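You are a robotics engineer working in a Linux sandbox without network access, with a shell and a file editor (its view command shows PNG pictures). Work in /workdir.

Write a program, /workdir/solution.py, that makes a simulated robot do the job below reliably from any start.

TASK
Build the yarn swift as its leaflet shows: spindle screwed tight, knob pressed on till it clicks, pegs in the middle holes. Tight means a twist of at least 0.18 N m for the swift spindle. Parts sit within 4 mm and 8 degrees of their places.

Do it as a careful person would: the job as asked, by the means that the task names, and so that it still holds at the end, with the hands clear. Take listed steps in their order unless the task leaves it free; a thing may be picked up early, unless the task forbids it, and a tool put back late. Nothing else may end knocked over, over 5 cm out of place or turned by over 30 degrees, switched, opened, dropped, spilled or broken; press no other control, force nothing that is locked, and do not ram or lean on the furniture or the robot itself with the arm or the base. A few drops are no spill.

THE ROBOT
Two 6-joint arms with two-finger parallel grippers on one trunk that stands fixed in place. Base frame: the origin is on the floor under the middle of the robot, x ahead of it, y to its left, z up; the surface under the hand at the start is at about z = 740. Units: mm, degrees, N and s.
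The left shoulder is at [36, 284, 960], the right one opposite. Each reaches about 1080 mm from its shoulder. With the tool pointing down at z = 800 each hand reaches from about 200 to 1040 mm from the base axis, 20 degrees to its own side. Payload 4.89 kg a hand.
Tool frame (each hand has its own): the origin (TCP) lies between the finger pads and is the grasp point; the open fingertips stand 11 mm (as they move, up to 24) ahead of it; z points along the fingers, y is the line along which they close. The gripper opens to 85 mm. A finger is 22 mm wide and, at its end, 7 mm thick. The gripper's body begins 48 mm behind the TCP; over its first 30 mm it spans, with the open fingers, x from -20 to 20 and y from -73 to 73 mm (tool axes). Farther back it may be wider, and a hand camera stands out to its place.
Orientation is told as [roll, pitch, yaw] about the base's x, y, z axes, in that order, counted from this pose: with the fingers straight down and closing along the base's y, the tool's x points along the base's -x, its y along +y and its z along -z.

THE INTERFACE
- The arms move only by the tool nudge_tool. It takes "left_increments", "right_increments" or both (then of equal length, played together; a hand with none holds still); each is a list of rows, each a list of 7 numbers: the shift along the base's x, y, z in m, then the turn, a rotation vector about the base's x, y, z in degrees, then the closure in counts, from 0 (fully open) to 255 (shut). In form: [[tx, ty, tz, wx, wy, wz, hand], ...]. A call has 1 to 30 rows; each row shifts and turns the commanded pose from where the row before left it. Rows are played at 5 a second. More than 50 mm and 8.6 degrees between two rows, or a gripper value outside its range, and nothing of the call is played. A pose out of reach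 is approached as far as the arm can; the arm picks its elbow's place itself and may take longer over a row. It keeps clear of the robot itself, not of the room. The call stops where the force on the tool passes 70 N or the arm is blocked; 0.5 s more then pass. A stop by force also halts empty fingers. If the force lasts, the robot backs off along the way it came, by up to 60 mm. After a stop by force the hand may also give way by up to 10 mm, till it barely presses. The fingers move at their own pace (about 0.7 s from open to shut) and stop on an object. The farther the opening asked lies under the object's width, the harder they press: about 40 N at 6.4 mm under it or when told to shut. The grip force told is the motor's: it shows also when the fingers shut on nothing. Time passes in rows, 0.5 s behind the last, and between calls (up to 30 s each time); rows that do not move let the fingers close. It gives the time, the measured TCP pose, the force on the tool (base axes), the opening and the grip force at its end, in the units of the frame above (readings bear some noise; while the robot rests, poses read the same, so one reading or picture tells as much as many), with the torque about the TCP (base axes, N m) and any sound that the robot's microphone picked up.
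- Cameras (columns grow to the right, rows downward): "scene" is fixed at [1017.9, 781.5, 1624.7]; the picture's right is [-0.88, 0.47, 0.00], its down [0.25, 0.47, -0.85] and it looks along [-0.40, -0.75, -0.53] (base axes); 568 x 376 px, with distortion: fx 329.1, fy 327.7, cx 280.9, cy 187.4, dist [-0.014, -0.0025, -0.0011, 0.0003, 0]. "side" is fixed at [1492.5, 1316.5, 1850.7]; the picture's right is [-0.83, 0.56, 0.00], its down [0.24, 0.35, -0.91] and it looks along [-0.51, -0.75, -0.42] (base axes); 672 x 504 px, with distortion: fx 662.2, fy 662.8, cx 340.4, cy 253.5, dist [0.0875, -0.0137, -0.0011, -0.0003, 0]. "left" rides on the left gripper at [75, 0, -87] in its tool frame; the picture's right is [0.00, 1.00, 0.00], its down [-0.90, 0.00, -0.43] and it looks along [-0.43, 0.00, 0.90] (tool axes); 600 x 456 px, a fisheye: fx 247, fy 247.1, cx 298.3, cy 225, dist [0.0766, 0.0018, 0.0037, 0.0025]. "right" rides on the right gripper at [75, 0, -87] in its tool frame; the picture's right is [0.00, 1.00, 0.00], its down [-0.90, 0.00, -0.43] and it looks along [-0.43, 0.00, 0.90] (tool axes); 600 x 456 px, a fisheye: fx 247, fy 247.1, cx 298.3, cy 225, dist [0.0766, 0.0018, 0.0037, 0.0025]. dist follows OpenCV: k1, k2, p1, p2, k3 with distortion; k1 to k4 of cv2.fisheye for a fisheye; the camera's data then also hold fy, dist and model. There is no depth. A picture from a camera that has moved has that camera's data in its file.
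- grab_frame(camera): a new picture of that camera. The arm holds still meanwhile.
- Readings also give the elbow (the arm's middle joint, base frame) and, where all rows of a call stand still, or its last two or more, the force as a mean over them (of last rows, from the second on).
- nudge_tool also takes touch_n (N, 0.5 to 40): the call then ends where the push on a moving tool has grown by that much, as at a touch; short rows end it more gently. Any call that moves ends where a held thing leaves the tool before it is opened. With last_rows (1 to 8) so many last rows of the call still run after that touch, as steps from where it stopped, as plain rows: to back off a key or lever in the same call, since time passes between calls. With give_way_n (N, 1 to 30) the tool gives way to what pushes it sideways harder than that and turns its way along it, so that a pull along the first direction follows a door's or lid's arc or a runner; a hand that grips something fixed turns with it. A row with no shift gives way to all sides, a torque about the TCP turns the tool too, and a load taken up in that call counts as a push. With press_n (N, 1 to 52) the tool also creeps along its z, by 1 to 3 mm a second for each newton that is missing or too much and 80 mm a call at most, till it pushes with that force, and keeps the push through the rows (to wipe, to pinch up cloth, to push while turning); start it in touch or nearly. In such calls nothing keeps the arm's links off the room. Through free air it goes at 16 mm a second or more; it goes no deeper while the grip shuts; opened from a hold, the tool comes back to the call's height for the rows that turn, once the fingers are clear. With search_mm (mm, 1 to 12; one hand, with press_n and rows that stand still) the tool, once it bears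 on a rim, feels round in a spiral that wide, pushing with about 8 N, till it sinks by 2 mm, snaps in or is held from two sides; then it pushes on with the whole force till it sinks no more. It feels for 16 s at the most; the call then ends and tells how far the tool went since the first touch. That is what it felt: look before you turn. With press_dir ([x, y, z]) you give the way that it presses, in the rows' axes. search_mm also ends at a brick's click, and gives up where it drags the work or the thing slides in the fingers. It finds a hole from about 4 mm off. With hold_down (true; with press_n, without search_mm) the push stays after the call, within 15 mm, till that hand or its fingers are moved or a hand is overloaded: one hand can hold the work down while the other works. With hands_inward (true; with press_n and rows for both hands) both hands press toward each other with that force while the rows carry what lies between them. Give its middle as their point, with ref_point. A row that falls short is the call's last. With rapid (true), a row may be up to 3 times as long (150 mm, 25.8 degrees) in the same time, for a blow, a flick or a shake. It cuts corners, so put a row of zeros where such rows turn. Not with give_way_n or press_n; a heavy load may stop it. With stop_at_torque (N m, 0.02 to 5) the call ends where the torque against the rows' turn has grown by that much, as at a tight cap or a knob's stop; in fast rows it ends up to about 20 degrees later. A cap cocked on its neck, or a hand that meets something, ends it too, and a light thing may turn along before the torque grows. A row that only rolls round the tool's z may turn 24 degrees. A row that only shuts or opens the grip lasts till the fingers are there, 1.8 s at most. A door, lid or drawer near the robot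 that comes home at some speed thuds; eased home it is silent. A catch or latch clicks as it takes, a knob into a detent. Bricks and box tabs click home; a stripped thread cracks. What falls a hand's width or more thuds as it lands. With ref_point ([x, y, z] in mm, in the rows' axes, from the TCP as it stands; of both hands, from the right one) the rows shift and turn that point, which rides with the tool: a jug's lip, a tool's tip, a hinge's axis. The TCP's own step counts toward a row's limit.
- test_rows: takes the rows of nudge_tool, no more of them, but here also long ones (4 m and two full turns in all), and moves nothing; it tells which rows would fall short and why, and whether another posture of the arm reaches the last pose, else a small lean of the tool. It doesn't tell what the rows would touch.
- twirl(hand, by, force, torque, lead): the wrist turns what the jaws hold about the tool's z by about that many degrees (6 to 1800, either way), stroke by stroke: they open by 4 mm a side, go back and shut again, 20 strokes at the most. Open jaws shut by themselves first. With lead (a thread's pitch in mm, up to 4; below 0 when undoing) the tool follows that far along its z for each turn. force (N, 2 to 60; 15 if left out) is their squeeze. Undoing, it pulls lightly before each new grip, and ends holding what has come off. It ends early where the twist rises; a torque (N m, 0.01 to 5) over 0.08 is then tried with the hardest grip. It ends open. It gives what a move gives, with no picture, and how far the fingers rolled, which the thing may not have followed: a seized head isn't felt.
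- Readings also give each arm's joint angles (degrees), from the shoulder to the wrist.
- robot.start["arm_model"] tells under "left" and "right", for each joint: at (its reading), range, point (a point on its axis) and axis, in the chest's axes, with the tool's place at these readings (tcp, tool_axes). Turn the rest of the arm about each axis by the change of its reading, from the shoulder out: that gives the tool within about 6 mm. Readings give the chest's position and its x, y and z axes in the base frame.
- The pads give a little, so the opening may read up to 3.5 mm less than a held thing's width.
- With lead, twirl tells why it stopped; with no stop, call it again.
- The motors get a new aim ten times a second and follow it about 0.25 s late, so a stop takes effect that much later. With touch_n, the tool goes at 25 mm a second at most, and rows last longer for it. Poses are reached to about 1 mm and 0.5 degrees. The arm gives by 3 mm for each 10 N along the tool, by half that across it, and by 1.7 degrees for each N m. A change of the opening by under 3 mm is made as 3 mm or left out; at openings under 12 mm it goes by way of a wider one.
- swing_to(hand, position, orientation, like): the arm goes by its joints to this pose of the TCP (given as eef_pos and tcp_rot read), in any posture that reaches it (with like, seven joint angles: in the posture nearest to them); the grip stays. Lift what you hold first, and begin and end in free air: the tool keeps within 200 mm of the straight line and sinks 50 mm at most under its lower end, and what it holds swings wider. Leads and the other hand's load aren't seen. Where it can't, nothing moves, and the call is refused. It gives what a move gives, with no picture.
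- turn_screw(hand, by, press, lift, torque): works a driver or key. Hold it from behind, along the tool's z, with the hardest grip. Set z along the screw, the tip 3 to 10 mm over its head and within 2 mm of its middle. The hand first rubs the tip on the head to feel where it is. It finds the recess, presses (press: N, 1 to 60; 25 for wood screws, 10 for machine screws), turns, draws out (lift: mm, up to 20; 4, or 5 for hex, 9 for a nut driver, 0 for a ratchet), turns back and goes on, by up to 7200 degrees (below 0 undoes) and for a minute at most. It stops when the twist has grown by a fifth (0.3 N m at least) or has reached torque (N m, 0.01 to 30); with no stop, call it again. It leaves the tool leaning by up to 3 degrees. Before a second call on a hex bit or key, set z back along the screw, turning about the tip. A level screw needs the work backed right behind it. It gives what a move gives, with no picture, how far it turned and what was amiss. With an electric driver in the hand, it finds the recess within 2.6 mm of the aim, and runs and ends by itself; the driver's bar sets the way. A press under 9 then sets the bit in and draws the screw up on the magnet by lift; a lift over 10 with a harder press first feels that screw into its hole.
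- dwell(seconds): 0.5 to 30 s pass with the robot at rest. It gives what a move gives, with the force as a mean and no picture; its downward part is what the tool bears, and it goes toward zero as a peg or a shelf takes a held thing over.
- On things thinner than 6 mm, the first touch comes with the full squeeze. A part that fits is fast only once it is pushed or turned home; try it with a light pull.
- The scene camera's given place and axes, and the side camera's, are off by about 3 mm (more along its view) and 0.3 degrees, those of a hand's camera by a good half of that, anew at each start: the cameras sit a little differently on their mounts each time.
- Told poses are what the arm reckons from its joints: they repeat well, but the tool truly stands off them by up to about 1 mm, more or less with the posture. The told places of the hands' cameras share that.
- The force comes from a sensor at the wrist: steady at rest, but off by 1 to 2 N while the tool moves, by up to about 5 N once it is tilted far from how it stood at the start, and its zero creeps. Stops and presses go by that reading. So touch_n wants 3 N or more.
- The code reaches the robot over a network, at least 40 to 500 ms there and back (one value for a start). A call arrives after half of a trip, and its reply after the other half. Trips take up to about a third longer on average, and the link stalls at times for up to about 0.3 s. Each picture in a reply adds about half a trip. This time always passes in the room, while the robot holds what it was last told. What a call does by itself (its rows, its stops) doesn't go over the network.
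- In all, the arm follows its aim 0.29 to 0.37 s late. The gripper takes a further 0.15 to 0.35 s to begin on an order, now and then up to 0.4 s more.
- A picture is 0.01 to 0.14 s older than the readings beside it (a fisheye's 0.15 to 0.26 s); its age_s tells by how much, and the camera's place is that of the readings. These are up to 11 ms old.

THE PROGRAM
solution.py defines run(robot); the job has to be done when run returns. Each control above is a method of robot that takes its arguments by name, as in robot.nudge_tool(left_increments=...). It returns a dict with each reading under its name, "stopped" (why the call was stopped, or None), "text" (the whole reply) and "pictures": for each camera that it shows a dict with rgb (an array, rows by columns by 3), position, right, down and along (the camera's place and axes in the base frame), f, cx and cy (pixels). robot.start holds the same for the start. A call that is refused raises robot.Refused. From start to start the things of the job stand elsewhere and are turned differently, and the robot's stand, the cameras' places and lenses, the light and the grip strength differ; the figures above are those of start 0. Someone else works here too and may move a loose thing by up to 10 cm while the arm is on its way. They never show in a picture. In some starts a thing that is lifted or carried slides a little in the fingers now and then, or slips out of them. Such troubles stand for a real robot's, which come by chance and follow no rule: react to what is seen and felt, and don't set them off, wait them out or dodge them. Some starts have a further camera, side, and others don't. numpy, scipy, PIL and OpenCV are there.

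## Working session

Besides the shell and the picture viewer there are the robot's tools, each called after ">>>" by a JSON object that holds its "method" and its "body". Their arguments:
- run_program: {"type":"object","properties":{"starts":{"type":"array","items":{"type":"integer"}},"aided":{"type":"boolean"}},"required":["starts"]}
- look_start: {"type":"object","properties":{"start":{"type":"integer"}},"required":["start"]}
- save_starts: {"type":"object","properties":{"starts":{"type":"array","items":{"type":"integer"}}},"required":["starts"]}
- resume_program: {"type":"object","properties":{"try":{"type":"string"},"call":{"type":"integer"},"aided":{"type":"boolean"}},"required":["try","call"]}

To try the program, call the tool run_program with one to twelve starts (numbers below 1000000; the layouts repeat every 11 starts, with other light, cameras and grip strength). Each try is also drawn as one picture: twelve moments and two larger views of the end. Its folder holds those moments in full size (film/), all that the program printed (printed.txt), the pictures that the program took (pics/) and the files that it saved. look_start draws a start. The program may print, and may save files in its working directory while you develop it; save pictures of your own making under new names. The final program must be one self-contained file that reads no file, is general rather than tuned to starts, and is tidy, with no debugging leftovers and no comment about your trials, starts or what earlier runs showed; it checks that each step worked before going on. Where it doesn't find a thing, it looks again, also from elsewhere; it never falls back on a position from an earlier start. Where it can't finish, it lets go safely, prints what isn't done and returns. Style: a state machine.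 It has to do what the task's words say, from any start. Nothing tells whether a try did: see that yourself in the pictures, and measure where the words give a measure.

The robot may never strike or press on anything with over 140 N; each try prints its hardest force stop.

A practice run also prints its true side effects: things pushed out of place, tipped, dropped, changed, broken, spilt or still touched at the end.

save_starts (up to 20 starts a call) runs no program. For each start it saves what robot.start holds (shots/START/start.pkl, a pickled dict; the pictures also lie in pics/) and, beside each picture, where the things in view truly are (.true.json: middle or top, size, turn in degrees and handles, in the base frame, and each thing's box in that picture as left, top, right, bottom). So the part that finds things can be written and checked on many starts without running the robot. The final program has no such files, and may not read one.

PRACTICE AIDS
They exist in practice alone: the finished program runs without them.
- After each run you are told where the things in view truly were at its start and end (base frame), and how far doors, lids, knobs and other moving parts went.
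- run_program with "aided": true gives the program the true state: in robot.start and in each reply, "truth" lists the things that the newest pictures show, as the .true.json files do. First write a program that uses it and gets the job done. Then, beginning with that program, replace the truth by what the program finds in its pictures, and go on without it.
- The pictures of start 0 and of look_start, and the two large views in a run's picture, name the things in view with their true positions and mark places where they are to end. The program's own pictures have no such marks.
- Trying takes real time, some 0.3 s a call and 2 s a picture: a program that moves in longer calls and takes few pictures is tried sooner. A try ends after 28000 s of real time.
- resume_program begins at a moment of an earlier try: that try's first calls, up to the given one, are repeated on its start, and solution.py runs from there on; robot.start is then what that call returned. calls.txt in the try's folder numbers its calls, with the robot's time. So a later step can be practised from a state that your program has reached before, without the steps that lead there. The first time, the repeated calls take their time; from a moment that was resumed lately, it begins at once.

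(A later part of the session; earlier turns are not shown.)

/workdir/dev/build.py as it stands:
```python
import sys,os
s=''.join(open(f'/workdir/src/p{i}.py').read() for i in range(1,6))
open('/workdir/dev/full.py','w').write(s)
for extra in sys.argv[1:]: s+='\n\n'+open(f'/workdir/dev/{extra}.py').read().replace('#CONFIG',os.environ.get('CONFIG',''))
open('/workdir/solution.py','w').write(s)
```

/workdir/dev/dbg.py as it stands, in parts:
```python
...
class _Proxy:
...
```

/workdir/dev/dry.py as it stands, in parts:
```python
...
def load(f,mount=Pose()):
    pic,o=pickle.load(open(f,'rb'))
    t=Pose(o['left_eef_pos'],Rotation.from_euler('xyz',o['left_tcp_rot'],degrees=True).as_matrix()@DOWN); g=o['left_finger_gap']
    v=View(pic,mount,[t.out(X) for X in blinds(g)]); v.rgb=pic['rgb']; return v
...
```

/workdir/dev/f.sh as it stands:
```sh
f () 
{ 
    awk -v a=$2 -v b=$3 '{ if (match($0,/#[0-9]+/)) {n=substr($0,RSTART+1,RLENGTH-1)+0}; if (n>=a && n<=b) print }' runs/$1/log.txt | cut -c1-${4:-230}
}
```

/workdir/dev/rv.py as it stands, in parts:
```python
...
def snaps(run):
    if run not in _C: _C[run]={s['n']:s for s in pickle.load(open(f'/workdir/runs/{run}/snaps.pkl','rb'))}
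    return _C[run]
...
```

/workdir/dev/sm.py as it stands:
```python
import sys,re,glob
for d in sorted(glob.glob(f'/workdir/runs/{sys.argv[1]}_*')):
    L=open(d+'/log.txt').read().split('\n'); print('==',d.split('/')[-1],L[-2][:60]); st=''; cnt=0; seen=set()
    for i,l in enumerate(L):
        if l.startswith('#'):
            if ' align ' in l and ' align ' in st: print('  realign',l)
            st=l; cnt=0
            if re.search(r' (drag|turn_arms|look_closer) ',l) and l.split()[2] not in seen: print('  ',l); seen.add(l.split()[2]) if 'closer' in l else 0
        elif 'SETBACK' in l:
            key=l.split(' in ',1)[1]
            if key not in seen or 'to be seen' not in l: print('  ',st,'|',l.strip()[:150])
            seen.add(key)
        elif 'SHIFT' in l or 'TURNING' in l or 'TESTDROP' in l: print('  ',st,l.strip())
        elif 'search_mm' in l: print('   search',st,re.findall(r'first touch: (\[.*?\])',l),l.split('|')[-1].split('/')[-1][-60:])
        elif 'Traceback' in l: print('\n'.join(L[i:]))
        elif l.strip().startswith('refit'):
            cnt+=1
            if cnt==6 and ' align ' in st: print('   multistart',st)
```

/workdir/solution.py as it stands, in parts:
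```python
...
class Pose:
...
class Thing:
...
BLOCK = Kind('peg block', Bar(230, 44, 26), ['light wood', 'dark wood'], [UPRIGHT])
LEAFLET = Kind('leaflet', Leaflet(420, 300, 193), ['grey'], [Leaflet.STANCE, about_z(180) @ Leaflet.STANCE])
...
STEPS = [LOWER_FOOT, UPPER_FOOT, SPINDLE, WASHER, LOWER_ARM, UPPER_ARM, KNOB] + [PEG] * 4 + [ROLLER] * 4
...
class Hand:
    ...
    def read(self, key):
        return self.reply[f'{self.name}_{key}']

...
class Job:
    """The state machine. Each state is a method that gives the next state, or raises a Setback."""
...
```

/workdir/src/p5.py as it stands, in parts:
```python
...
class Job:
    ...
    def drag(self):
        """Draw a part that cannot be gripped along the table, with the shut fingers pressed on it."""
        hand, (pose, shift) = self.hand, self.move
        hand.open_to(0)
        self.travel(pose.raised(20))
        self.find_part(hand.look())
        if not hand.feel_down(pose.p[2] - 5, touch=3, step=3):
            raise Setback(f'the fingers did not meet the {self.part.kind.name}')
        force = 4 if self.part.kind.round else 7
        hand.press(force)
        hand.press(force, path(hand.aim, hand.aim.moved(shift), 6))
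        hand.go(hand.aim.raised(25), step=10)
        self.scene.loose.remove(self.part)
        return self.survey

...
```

```bash
cd /workdir && cat > dev/res.py <<'E'
# ---- development: take up an earlier try
def run(robot):
    global _J
    import base64
    j = pickle.loads(base64.b64decode(_STATE)); K = {k.name: k for k in set(STEPS) | {BLOCK, LEAFLET}}
    p = _Proxy(robot); p.n = _N; _J = p.job = job = Job(p); sc = job.scene
    sc.loose, sc.built, sc.fixtures = [[Thing(K[k], Pose(q, Rotation.from_matrix(R).as_matrix())) for k, q, R in j[key]] for key in ('loose', 'built', 'fixtures')]
    sc.clutter, sc.site = j['clutter'], Pose(*j['site']); job.hand.mount = Pose(*j['mount']); job.calibrated = True
    job.twists, job.screwed, job.hand.sounds, job.progress = j['twists'], j['screwed'], ['snap'], len(sc.built)
    job.hand.closure = 255.0 if job.hand.gap < 80 else 0.0
    job.park = job.survey
    try:
        job.run()
    except Exception:
        log(traceback.format_exc()); raise
    log('END', p.last['t'], p.n)
E
cat > dev/mkres.py <<'E'
import sys,pickle,base64,os,subprocess
run,n=sys.argv[1],int(sys.argv[2])
s=min((s for s in pickle.load(open(f'/workdir/runs/{run}/snaps.pkl','rb')) if s['n']>n),key=lambda s:s['n'])
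os.environ['CONFIG']=os.environ.get('CONFIG','')+f"\n_N={n}\n_STATE={base64.b64encode(pickle.dumps(s['job']))!r}"
subprocess.run(['python3','/workdir/dev/build.py','dbg','res'])
E
python3 dev/mkres.py 027_start128 869 && sed -n 866,872p runs/027_start128/calls.txt && python3 -c "import ast;ast.parse(open('solution.py').read())"
```

```text
866 1598.9 s nudge_tool
867 1599.0 s grab_frame
868 1606.0 s nudge_tool
869 1607.6 s nudge_tool
870 1611.5 s nudge_tool
871 1613.8 s nudge_tool
872 1614.8 s nudge_tool
```

>>> {"method": "resume_program", "body": {"try": "027_start128", "call": 869, "aided": true}}

```text
start 128: the program ran to its end; ended at 2344 s after 374 calls; force stops 0; side effects: none; picture: runs/030_start128/film.png
truly, at the start (base frame, mm): lower swift foot middle [766.0, -135.0, 750.0], turned 90.0 degrees; upper swift foot middle [840.0, -141.0, 750.0], turned -88.0 degrees; bearing washer middle [340.0, -241.0, 744.0], turned -149.0 degrees; swift arm middle [898.0, -138.0, 748.0], turned -93.0 degrees; swift arm middle [964.0, -128.0, 748.0], turned -97.0 degrees; swift peg middle [451.0, -103.0, 788.0], turned -174.0 degrees; yarn roller middle [382.0, -133.0, 762.0], turned -172.0 degrees; swift peg middle [455.0, -147.0, 788.0], turned -174.0 degrees; yarn roller middle [610.0, -87.0, 762.0], turned -107.0 degrees; swift peg middle [460.0, -192.0, 788.0], turned -174.0 degrees; yarn roller middle [683.0, -47.0, 762.0], turned -101.0 degrees; swift peg middle [465.0, -237.0, 788.0], turned -174.0 degrees; yarn roller middle [614.0, -173.0, 762.0], turned 95.0 degrees; swift spindle middle [654.0, -221.0, 755.0], turned -130.0 degrees; swift knob middle [510.0, -6.0, 750.0], turned -17.0 degrees; yarn swift leaflet middle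 [605.0, -442.0, 873.0], turned -178.0 degrees
truly, at the end (base frame, mm): lower swift foot middle [694.0, -36.0, 750.0], turned 45.0 degrees; upper swift foot middle [694.0, -36.0, 750.0], turned -44.0 degrees; bearing washer middle [694.0, -36.0, 780.0], turned -120.0 degrees; swift arm middle [694.0, -36.0, 792.0], turned -89.0 degrees; swift arm middle [694.0, -36.0, 792.0], turned 1.0 degrees; swift peg middle [604.0, -38.0, 822.0], turned -131.0 degrees; yarn roller middle [603.0, -38.0, 826.0], turned -179.0 degrees; swift peg middle [784.0, -34.0, 822.0], turned -166.0 degrees; yarn roller middle [695.0, -126.0, 826.0], turned -120.0 degrees; swift peg middle [695.0, -126.0, 822.0], turned -168.0 degrees; yarn roller middle [783.0, -34.0, 826.0], turned -105.0 degrees; swift peg middle [692.0, 54.0, 822.0], turned -131.0 degrees; yarn roller middle [692.0, 54.0, 826.0], turned 90.0 degrees; swift spindle middle [694.0, -36.0, 777.0], turned -19.0 degrees; swift knob middle [694.0, -36.0, 812.0], turned -7.0 degrees; peg block middle [461.0, -197.0, 753.0], turned -174.0 degrees
Setback: the fingers did not meet the peg.
Setback: the fingers did not meet the peg.
Setback: the hand met something on its way to the peg.
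Setback: the peg is not seen in its place.
The yarn swift is built.
```

```bash
cd /workdir && python3 dev/sm.py 030 | cut -c1-200; . dev/f.sh; f 030_start128 869 1080 220 | grep -v "refit \(roller\|peg block\)" | grep -v "swift l" | head -90
```

```text
== 030_start128 END 2344.2 1243
   #888 t=1631.0 look_closer 
   #897 t=1684.3 plan peg TURNING 22.0 width 28.000000000000124 at [732.9 -35.5 811.1]
   #897 t=1684.3 turn_arms peg
   #915 t=1718.0 drag peg
   #915 t=1718.0 drag peg | SETBACK #920 in drag: the fingers did not meet the peg
   #942 t=1771.5 drag peg
   #942 t=1771.5 drag peg | SETBACK #947 in drag: the fingers did not meet the peg
   #969 t=1826.9 drag peg
   #1006 t=1932.3 plan peg SHIFT [732.8  65.1 747.5] -> [536.  36. 749.] width 18 spare 16 lean 0 roll 77
   #1006 t=1932.3 pick peg | SETBACK #1014 in pick: the hand met something on its way to the peg
   #1036 t=1983.7 plan peg SHIFT [732.4  64.1 748. ] -> [536.  36. 749.] width 18 spare 8 lean 0 roll -103
   #1077 t=2057.9 release peg | SETBACK #1081 in release: the peg is not seen in its place
   #1207 t=2275.1 inspect roller TURNING -22.8 width 29.6 at [ 727.5 -118.6  855.3]
   #1217 t=2291.5 turn_arms roller
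#869 t=1607.6 survey 
      refit peg [782.7 -34.3 800. ] d [0. 0. 0.] w [0. 0. 0.] shown 4.2 col 0.59 bare 0.20 edges 0.26 votes -211 BAD err [ 73.7 -57.5  74.5] ttilt 93
      refit peg [782.7 -34.3 800. ] d [0. 0. 0.] w [0. 0. 0.] shown 4.2 col 0.58 bare 0.20 edges 0.25 votes -221 BAD err [ 73.8 -57.3  74.5] ttilt 93
      detect: missing ['peg'] clutter 1090 [('leaflet', [600.0, -350.0, 740.0], 28), ('peg block', [459.0, -198.0, 753.0], 0), ('roller', [619.0, -193.0, 763.0], 0), ('roller', [511.0, -97.0, 763.0], 0), ('roller', [547.
#888 t=1631.0 look_closer 
      refit peg [782.8 -34.1 800. ] d [0. 0. 0.] w [0. 0. 0.] shown 5.6 col 0.56 bare 0.25 edges 0.19 votes -347 BAD err [ 73.8 -57.2  74.5] ttilt 93
      refit peg [782.8 -34.1 800. ] d [0. 0. 0.] w [0. 0. 0.] shown 5.6 col 0.56 bare 0.25 edges 0.19 votes -357 BAD err [ 74.  -57.1  74.5] ttilt 93
      detect: missing [] clutter 1040 [('leaflet', [600.0, -350.0, 741.0], 28), ('peg block', [459.0, -198.0, 754.0], 0), ('roller', [619.0, -193.0, 762.0], 0), ('roller', [511.0, -97.0, 763.0], 0), ('roller', [547.0, -1
#894 t=1669.9 choose 
#894 t=1669.9 examine peg
      refit peg [719.4  42.4 748.8] d [ 0.2 -0.1 -0.4] w [ 1.8 -1.   0.9] shown 0.6 col 0.71 bare 0.00 edges 0.76 votes 58  err [-0.7 -0.2  0.2] ttilt 93
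      refit peg [719.4  42.5 748.7] d [ 0.   0.1 -0. ] w [ 0.5 -0.3 -0.1] shown 0.6 col 0.71 bare 0.00 edges 0.75 votes 58  err [-0.6 -0.1 -0.1] ttilt 93
#897 t=1684.3 plan peg
      TURNING 22.0 width 28.000000000000124 at [732.9 -35.5 811.1]
#897 t=1684.3 turn_arms peg
      #904 1700.8 {'touch_n': 6} p [733.4 -35.2 810.9] F [-0.6, -0.1, 1.3] M [0.04, -0.12, 0.04] gap 43.6 | 
#911 t=1712.3 choose peg
#911 t=1712.3 examine peg
      refit peg [719.9  43.  748.2] d [ 0.5  0.6 -0.5] w [ 3.  -1.7 -0.3] shown 0.8 col 0.83 bare 0.00 edges 0.86 votes 85  err [-0.2 -0.4 -2. ] ttilt 93
      refit peg [719.7  43.1 749.6] d [-0.2  0.1  1.4] w [ 1.9 -1.1  0.3] shown 0.8 col 0.82 bare 0.00 edges 0.87 votes 85  err [-0.2 -0.3 -1.4] ttilt 93
#915 t=1718.0 plan peg
#915 t=1718.0 drag peg
      refit peg [720.3  44.  751.9] d [0.6 0.9 2.3] w [-2.1  1.2 -0.5] shown 0.8 col 0.52 bare 0.00 edges 0.51 votes 61  err [0.1 0.6 1.8] ttilt 93
      #920 1734.3 {'touch_n': 3} p [715.2  36.5 780. ] F [0.5, -0.9, 2.3] M [0.14, 0.0, 0.01] gap 0.0 | 
   SETBACK #920 in drag: the fingers did not meet the peg
#920 t=1734.3 recover peg
#920 t=1734.3 survey peg
      refit peg [773.7   0.8 800. ] d [0. 0. 0.] w [0. 0. 0.] shown 3.7 col 0.49 bare 0.23 edges 0.23 votes -187 BAD err [ 64.7 -23.3  74.5] ttilt 93
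      refit peg [773.7   0.8 800. ] d [0. 0. 0.] w [0. 0. 0.] shown 3.7 col 0.49 bare 0.24 edges 0.25 votes -149 BAD err [ 64.9 -23.2  74.5] ttilt 93
      detect: missing [] clutter 1064 [('leaflet', [600.0, -349.0, 741.0], 28), ('peg block', [458.0, -197.0, 754.0], 0), ('roller', [619.0, -192.0, 763.0], 0), ('roller', [547.0, -191.0, 763.0], 0), ('roller', [511.0, -
#939 t=1757.6 choose peg
#939 t=1757.6 examine peg
      refit peg [719.5  42.8 749. ] d [ 0.9 -0.2 -0.3] w [-2.   1.2 -0.2] shown 1.0 col 0.85 bare 0.00 edges 0.79 votes 96  err [-0.8 -0.7  0.1] ttilt 93
      refit peg [719.6  42.6 748. ] d [ 0.1 -0.2 -1. ] w [ 0.5 -0.3  0.1] shown 1.0 col 0.85 bare 0.00 edges 0.79 votes 98  err [-0.6 -0.9 -1.2] ttilt 93
#942 t=1771.5 plan peg
#942 t=1771.5 drag peg
      refit peg [719.7  42.7 749.9] d [0.  0.1 1.9] w [ 2.6 -1.5  0.2] shown 0.8 col 0.39 bare 0.00 edges 0.75 votes 80  err [-0.5 -0.7 -0.4] ttilt 93
      #947 1786.1 {'touch_n': 3} p [715.5  34.3 780.2] F [0.1, -0.5, 3.7] M [0.1, 0.03, -0.03] gap 0.0 | 
   SETBACK #947 in drag: the fingers did not meet the peg
#947 t=1786.1 recover peg
#947 t=1786.1 survey peg
      refit peg [774.2   0.2 800. ] d [0. 0. 0.] w [0. 0. 0.] shown 3.0 col 0.44 bare 0.22 edges 0.19 votes -182 BAD err [ 65.2 -23.9  74.5] ttilt 93
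      refit peg [774.2   0.2 800. ] d [0. 0. 0.] w [0. 0. 0.] shown 3.0 col 0.46 bare 0.22 edges 0.20 votes -183 BAD err [ 65.3 -23.8  74.5] ttilt 93
      detect: missing [] clutter 976 [('leaflet', [600.0, -349.0, 741.0], 28), ('peg block', [459.0, -198.0, 754.0], 0), ('roller', [512.0, -97.0, 763.0], 0), ('roller', [548.0, -192.0, 763.0], 0), ('roller', [619.0, -19
#966 t=1812.3 choose peg
#966 t=1812.3 examine peg
      refit peg [719.4  42.4 748. ] d [ 0.6  0.2 -2.3] w [-1.5  0.9  0.4] shown 0.8 col 0.73 bare 0.00 edges 0.80 votes 74  err [-0.8 -1.1 -0.5] ttilt 93
      refit peg [719.4  42.4 747.9] d [-0.  0. -0.] w [-0.1  0.1  0. ] shown 0.8 col 0.73 bare 0.00 edges 0.80 votes 74  err [-0.8 -1.1 -0.5] ttilt 93
#969 t=1826.9 plan peg
#969 t=1826.9 drag peg
      refit peg [719.5  42.8 749.8] d [0.1 0.4 1.9] w [ 4.3 -2.5  0.1] shown 0.8 col 0.44 bare 0.00 edges 0.84 votes 84  err [-0.7 -0.6 -0.6] ttilt 93
      #975 1845.5 {'touch_n': 3} p [715.7  34.5 780.3] F [0.3, -0.8, 2.0] M [0.16, 0.02, -0.03] gap 0.0 | stopped in row 9 (left hand): the force on the tool changed by as much as was asked; the commanded pose now li
      #976 1846.9 {'press_n': 4} p [715.7  34.5 780.2] F [0.2, -0.8, 3.7] M [0.16, 0.03, -0.04] gap 0.0 | 
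      #977 1848.8 {'press_n': 4} p [729.8  58.  781.3] F [0.1, -2.4, 4.3] M [0.12, 0.01, -0.07] gap 0.0 | 
#978 t=1850.2 survey peg
      refit peg [610.5 -77.6 799.9] d [ 0.7 -3.7 -0.1] w [-0.8 -0.5 -0. ] shown 2.9 col 0.73 bare 0.00 edges 0.46 votes 43  err [-1.6 -4.4  0.4] ttilt 0
      refit peg [773.8   0.3 800. ] d [0. 0. 0.] w [0. 0. 0.] shown 4.1 col 0.53 bare 0.23 edges 0.25 votes -204 BAD err [ 51.8 -44.8  74.5] ttilt 93
      refit peg [773.8   0.3 800. ] d [0. 0. 0.] w [0. 0. 0.] shown 4.1 col 0.54 bare 0.23 edges 0.26 votes -190 BAD err [ 51.9 -44.7  74.5] ttilt 93
      refit peg [610.4 -77.6 799.9] d [ 0.6 -3.7 -0.1] w [-0.8 -0.3 -0. ] shown 2.9 col 0.73 bare 0.00 edges 0.46 votes 44  err [-1.8 -4.4  0.4] ttilt 0
      refit peg [610.3 -77.6 799.9] d [ 0.5 -3.7 -0.1] w [-0.7 -0.3 -0. ] shown 2.9 col 0.73 bare 0.00 edges 0.47 votes 50  err [-1.7 -4.3  0.4] ttilt 0
      detect: missing ['peg'] clutter 1102 [('leaflet', [600.0, -350.0, 740.0], 28), ('peg block', [459.0, -198.0, 754.0], 0), ('roller', [619.0, -193.0, 762.0], 0), ('roller', [511.0, -97.0, 763.0], 0), ('roller', [547.
#997 t=1875.1 look_closer peg
      refit peg [774.1   0.3 800. ] d [0. 0. 0.] w [0. 0. 0.] shown 5.5 col 0.55 bare 0.23 edges 0.20 votes -308 BAD err [ 52.1 -44.9  74.5] ttilt 93
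      refit peg [774.1   0.3 800. ] d [0. 0. 0.] w [0. 0. 0.] shown 5.5 col 0.55 bare 0.23 edges 0.20 votes -314 BAD err [ 52.3 -44.7  74.5] ttilt 93
      refit peg [610.  -74.  800.2] d [-0.1 -0.2  0.2] w [-0.1 -0.1 -0. ] shown 3.7 col 0.78 bare 0.00 edges 0.50 votes 26  err [-2.  -1.1  0.7] ttilt 0
      detect: missing [] clutter 1072 [('leaflet', [600.0, -350.0, 740.0], 28), ('peg block', [459.0, -198.0, 754.0], 0), ('roller', [511.0, -97.0, 763.0], 0), ('roller', [619.0, -193.0, 762.0], 0), ('roller', [547.0, -1
#1003 t=1916.2 choose peg
#1003 t=1916.2 examine peg
      refit peg [732.8  65.  748.2] d [ 0.5  0.7 -0.5] w [ 3.6 -2.1 -0.5] shown 1.0 col 0.77 bare 0.00 edges 0.84 votes 91  err [-0.7  0.9 -2.9] ttilt 93
      refit peg [732.8  65.1 747.5] d [-0.1  0.1 -0.7] w [-0.6  0.3  0.1] shown 1.0 col 0.77 bare 0.00 edges 0.84 votes 93  err [-0.7  0.9 -3.3] ttilt 93
#1006 t=1932.3 plan peg
      SHIFT [732.8  65.1 747.5] -> [536.  36. 749.] width 18 spare 16 lean 0 roll 77
#1006 t=1932.3 pick peg
      refit peg [733.   64.9 747.6] d [ 0.2 -0.2  0.2] w [-4.6  2.8  0.8] shown 1.0 col 0.61 bare 0.00 edges 0.89 votes 110  err [-0.3  0.5 -1.1] ttilt 93
      refit peg [732.8  64.6 748.3] d [-0.2 -0.3  0.7] w [-0.1  0.1 -0. ] shown 1.0 col 0.61 bare 0.00 edges 0.94 votes 114  err [-0.5  0.1 -0.3] ttilt 93
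      #1014 1944.6 {'touch_n': 6} p [734.9  67.3 776.9] F [-0.6, -0.8, 1.6] M [0.15, -0.06, 0.04] gap 33.7 | stopped in row 7 (left hand): the force on the tool changed by as much as was asked; the commanded pose now li
   SETBACK #1014 in pick: the hand met something on its way to the peg
#1014 t=1944.6 recover peg
#1014 t=1944.6 survey peg
      refit peg [773.8   0.9 800. ] d [0. 0. 0.] w [0. 0. 0.] shown 3.7 col 0.55 bare 0.17 edges 0.09 votes -288 BAD err [ 51.8 -44.3  74.5] ttilt 93
      refit peg [773.8   0.9 800. ] d [0. 0. 0.] w [0. 0. 0.] shown 3.7 col 0.53 bare 0.19 edges 0.13 votes -275 BAD err [ 52.  -44.1  74.5] ttilt 93
      detect: missing [] clutter 1070 [('leaflet', [600.0, -349.0, 741.0], 28), ('peg block', [458.0, -198.0, 754.0], 0), ('roller', [619.0, -192.0, 763.0], 0), ('roller', [547.0, -191.0, 763.0], 0), ('roller', [511.0, -
#1033 t=1970.4 choose peg
#1033 t=1970.4 examine peg
      refit peg [732.3  64.3 748.7] d [ 0.9 -0.  -1.7] w [-1.   0.6  0.1] shown 1.0 col 0.87 bare 0.00 edges 0.76 votes 99  err [-0.9 -0.1 -1. ] ttilt 93
      refit peg [732.4  64.1 748. ] d [ 0.1 -0.2 -0.7] w [-0.3  0.2 -0.1] shown 1.0 col 0.86 bare 0.00 edges 0.74 votes 99  err [-0.9 -0.3 -1.6] ttilt 93
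#1036 t=1983.7 plan peg
      SHIFT [732.4  64.1 748. ] -> [536.  36. 749.] width 18 spare 8 lean 0 roll -103
#1036 t=1983.7 pick peg
      refit peg [732.2  64.1 749.8] d [-0.2 -0.   1.9] w [-0.4  0.2 -0.1] shown 1.0 col 0.64 bare 0.00 edges 0.79 votes 106  err [-1.1 -0.3  0.5] ttilt 93
```

```bash
cd /workdir && sed -i 's/if not hand.feel_down(pose.p\[2\] - 5, touch=3, step=3):/if not hand.feel_down(pose.p[2] - 9, touch=3, step=3):/' src/p5.py && grep -h -B4 "in release: the peg is not seen" runs/026_*/log.txt runs/030_*/log.txt runs/023_*/log.txt | cut -c1-200; awk 'length>120 {print FILENAME": "FNR": "length}' src/*.py | wc -l;  awk 'length>120 {print FILENAME":"FNR":"length": "$0}' src/*.py | cut -c1-175
```

```text
#400 t=791.5 release peg
      swift lower foot [700.8 -45.1 750.1] yaw 155.2 d [-0.1  0.  -0.1] w [ 0. -0. -0.] edges 0.84  err [-0.2 -0.1  0.1] yaw -0.8 ttilt 0
      swift lower arm [701.  -43.7 792. ] yaw 108.3 d [ 0.2  0.7 -0. ] w [0.  0.1 0.7] edges 0.67  err [-0.   0.3  0. ] yaw 0.3 ttilt 0
      refit peg [672.7  41.8 800. ] d [0. 0. 0.] w [0. 0. 0.] shown 0.7 col 0.88 bare 0.00 edges 0.19 votes 25 BAD err [0.8 0.6 0.5] ttilt 0
   SETBACK #404 in release: the peg is not seen in its place
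--
#610 t=1252.9 release peg
      swift lower foot [ 440.  -230.9  750.1] yaw 126.5 d [ 0.1  0.4 -0. ] w [-0.  -0.  -0.1] edges 0.94  err [1.  0.1 0.1] yaw 0.5 ttilt 0
      swift lower arm [ 440.1 -230.6  792.6] yaw 80.4 d [ 0.2  1.1 -0.1] w [ 0.5 -0.1 -0. ] edges 0.97  err [ 1.1 -0.6  0.6] yaw 0.4 ttilt 0
      refit peg [ 425.  -319.3  800. ] d [0. 0. 0.] w [0. 0. 0.] shown 0.7 col 0.84 bare 0.00 edges 0.36 votes 6 BAD err [ 1.  -0.5  0.5] ttilt 0
   SETBACK #614 in release: the peg is not seen in its place
--
#362 t=631.7 release peg
      swift lower foot [734.   34.8 750.1] yaw 76.0 d [-0.  -0.2 -0.1] w [-0. -0. -0.] edges 0.25  err [-1.  -0.2  0.1] yaw -0.0 ttilt 0
      swift lower arm [734.2  35.2 792.4] yaw 121.1 d [-0.   0.2 -0. ] w [-0.1 -0.3 -0. ] edges 0.74  err [-0.8  0.2  0.4] yaw 0.1 ttilt 0
      refit peg [687.7 112.3 800. ] d [0. 0. 0.] w [0. 0. 0.] shown 0.7 col 0.89 bare 0.00 edges 0.21 votes 13 BAD err [-0.2 -0.9  0.5] ttilt 0
   SETBACK #366 in release: the peg is not seen in its place
--
#1077 t=2057.9 release peg
      swift lower foot [691.4 -36.9 750. ] yaw 45.1 d [-0.3  0.3 -0.1] w [-0.  -0.  -0.1] edges 0.95  err [-2.6 -0.9  0. ] yaw 0.1 ttilt 0
      swift lower arm [691.8 -35.7 792.4] yaw 112.9 d [-0.   0.3 -0. ] w [ 0.1 -0.1  0. ] edges 0.89  err [-1.2  0.3  0.4] yaw -0.1 ttilt 0
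      refit peg [775.    0.3 800.2] d [-0.1 -0.8  0.2] w [ 0.1 -0.1 -0. ] shown 0.7 col 0.29 bare 0.00 edges 0.72 votes 50  err [-1.1 -0.9  0.7] ttilt 0
   SETBACK #1081 in release: the peg is not seen in its place
--
#499 t=1053.4 release peg
      swift lower foot [ 437.5 -232.   750.1] yaw 128.0 d [-1.2  0.6  0. ] w [ 0.  -0.  -0.6] edges 0.67  err [-1.5  1.   0.1] yaw -0.0 ttilt 0
      swift lower arm [ 438.8 -233.   792.2] yaw 83.8 d [-0.3 -0.2  0.1] w [-0.6 -0.1  0.3] edges 0.65  err [-0.2  0.   0.2] yaw -0.2 ttilt 0
      refit peg [ 448.5 -143.5  800. ] d [0. 0. 0.] w [0. 0. 0.] shown 0.7 col 0.90 bare 0.00 edges 0.35 votes 35 BAD err [-0.5 -0.6  0.5] ttilt 0
   SETBACK #503 in release: the peg is not seen in its place
--
#568 t=1166.1 release peg
      swift lower foot [ 438.5 -231.9  750.1] yaw 128.1 d [ 0.2 -0.1 -0. ] w [-0.  -0.   0.1] edges 0.89  err [-0.5  1.1  0.1] yaw 0.1 ttilt 0
      swift lower arm [ 438.8 -232.4  792.5] yaw 83.7 d [-0.2  0.1 -0.1] w [ 0.1 -0.2 -0.1] edges 0.97  err [-0.2 -0.4  0.5] yaw -0.3 ttilt 0
      refit peg [ 428.9 -321.9  800. ] d [0. 0. 0.] w [0. 0. 0.] shown 0.7 col 0.88 bare 0.00 edges 0.36 votes -3 BAD err [-0.1  0.   0.5] ttilt 0
   SETBACK #572 in release: the peg is not seen in its place
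--
#353 t=575.7 release peg
      swift lower foot [740.1  48.9 750.1] yaw 72.4 d [-0.1 -0.2 -0. ] w [ 0.  -0.  -0.1] edges 0.15  err [-0.9 -0.1  0.1] yaw -0.6 ttilt 0
      swift lower arm [740.7  49.7 792.1] yaw 117.8 d [-0.3  0.1 -0.1] w [-0.5 -0.2  0.1] edges 0.68  err [-0.3  0.7  0.1] yaw -0.2 ttilt 0
      refit peg [698.7 129.3 800. ] d [0. 0. 0.] w [0. 0. 0.] shown 0.7 col 0.91 bare 0.00 edges 0.26 votes 3 BAD err [-0.3  1.2  0.5] ttilt 0
   SETBACK #357 in release: the peg is not seen in its place
--
#460 t=770.9 release peg
      swift lower foot [ 662.3 -107.5  749.8] yaw 58.6 d [-0.7  0.1 -0. ] w [ 0.  -0.  -0.1] edges 0.89  err [-0.7  0.5 -0.2] yaw -0.4 ttilt 0
      swift lower arm [ 662.2 -108.2  792. ] yaw 103.9 d [-0.3  0.2  0. ] w [-0.1  0.1 -0.1] edges 0.63  err [-0.8 -0.2 -0. ] yaw -0.1 ttilt 0
      refit peg [640.6 -20.8 800. ] d [0. 0. 0.] w [0. 0. 0.] shown 0.7 col 0.90 bare 0.00 edges 0.39 votes 33 BAD err [-1.3  0.   0.5] ttilt 0
   SETBACK #464 in release: the peg is not seen in its place
23
src/p1.py:217:123:         self.core = np.concatenate([ring(0, 0, 0.93 * z, 0.6 * r + 0.5 * bore, int(r * r / 12) + 1)[0] for z, r in levels])
src/p2.py:218:123:         count, labels, stats, _ = cv2.connectedComponentsWithStats(cv2.morphologyEx(bare, cv2.MORPH_OPEN, np.ones((7, 7))))
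src/p2.py:296:124:             weight = 1 if abs(thing.pose.R[2, 2] - thing.kind.rests[0][2, 2]) < 0.005 else 0.6 if thing.kind.round else 0.85
src/p2.py:299:128:             if evidence.good and evidence.colour > 0.45 and evidence.shown > 0.5 and evidence.votes > 0 and borne(thing, known):
src/p2.py:313:121:         turns = [turn([0, pitch, 0]) @ turn([roll, 0, 0]) for roll in (0, 90, 180, 270) for pitch in (0, 7, -7, 15, -15)]
src/p3.py:49:125:     links = np.r_[lattice((-20, near, tip - 62), (20, near + 28, tip - 38), 12), lattice((-20, 20, -100), (20, 70, -66), 12)]
src/p3.py:107:124:         return Pose(self.read('eef_pos'), Rotation.from_euler('xyz', self.read('tcp_rot'), degrees=True).as_matrix() @ DOWN)
src/p3.py:180:121:         self.margins = np.concatenate([np.full(len(thing.shape.skin), 6.0 * (thing.kind is LEAFLET)) for thing in things]
src/p3.py:237:123:                 if min(self.clearance(load.shape, carried), carried.out(load.shape.skin)[:, 2].min() - TABLE) < margin + 6:
src/p4.py:34:126:                       level @ about_z(end) @ tool(away, (-lean, 0)), 2 * half_width, kind.depth if usual else 8 - half_height)
src/p4.py:48:125:             tools = [(cost, tool(way + flip, lean * towards(way))) for lean, cost in leans for flip in (0, 180) if lean < 65]
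src/p4.py:203:121:         """Bring the things near the camera up to date. One that has left its place is a setback, once for each place."""
src/p4.py:210:124:                 if evidence.shown > 0.4 and evidence.bare > 0.4 and all(norm(thing.pose.p - p) > 6 for p in self.missed_at):
src/p4.py:215:121:         """Fit parts as one piece, trying poses of the first until enough edges match. Tells if the views bear it out."""
src/p4.py:231:122:         """Fit the swift to the views: its standing half, its spinning half, then each arm within the play of their joint.
src/p4.py:364:124:         """Take a part to its seat if it is due and can be gripped for that; else get it to a better place, or give None."""
src/p4.py:369:140:         planners = fitting * (part.kind is self.to_do[0]) + readying + (shifting + dragging if part.kind.round else dragging[:1] + shifting)
src/p4.py:408:121:             cost = norm(centres - part.pose.p[:2]) / 15 + norm(turn_of(axes @ R.T)) / 20 + np.maximum(0, 34 - room) / 1.5
src/p4.py:409:125:             cost += np.maximum(0, norm(centres - SHOULDER[:2]) - 860) / 6 + np.maximum(0, 40 - self.inland[cells].min(1)) / 8
src/p4.py:410:121:             spots += [(cost[i], (*centres[i], TABLE + drop - skin[:, 2].min()), axes) for i in np.flatnonzero(room > 13)]
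src/p4.py:473:122:         options = [(grip.cost + 20 * (thing.kind is not ROLLER), grip) for thing in self.spinning if thing.kind is not PEG
src/p5.py:69:124:             hand.go(*self.scene.space(self.part).route(hand.aim, goal, hand.gap, Thing(self.part.kind, self.held)), step=15)
src/p5.py:125:124:             raise Setback(f'the hand {"met something on its way to" if blocked else "did not get hold of"} the {kind.name}')
```

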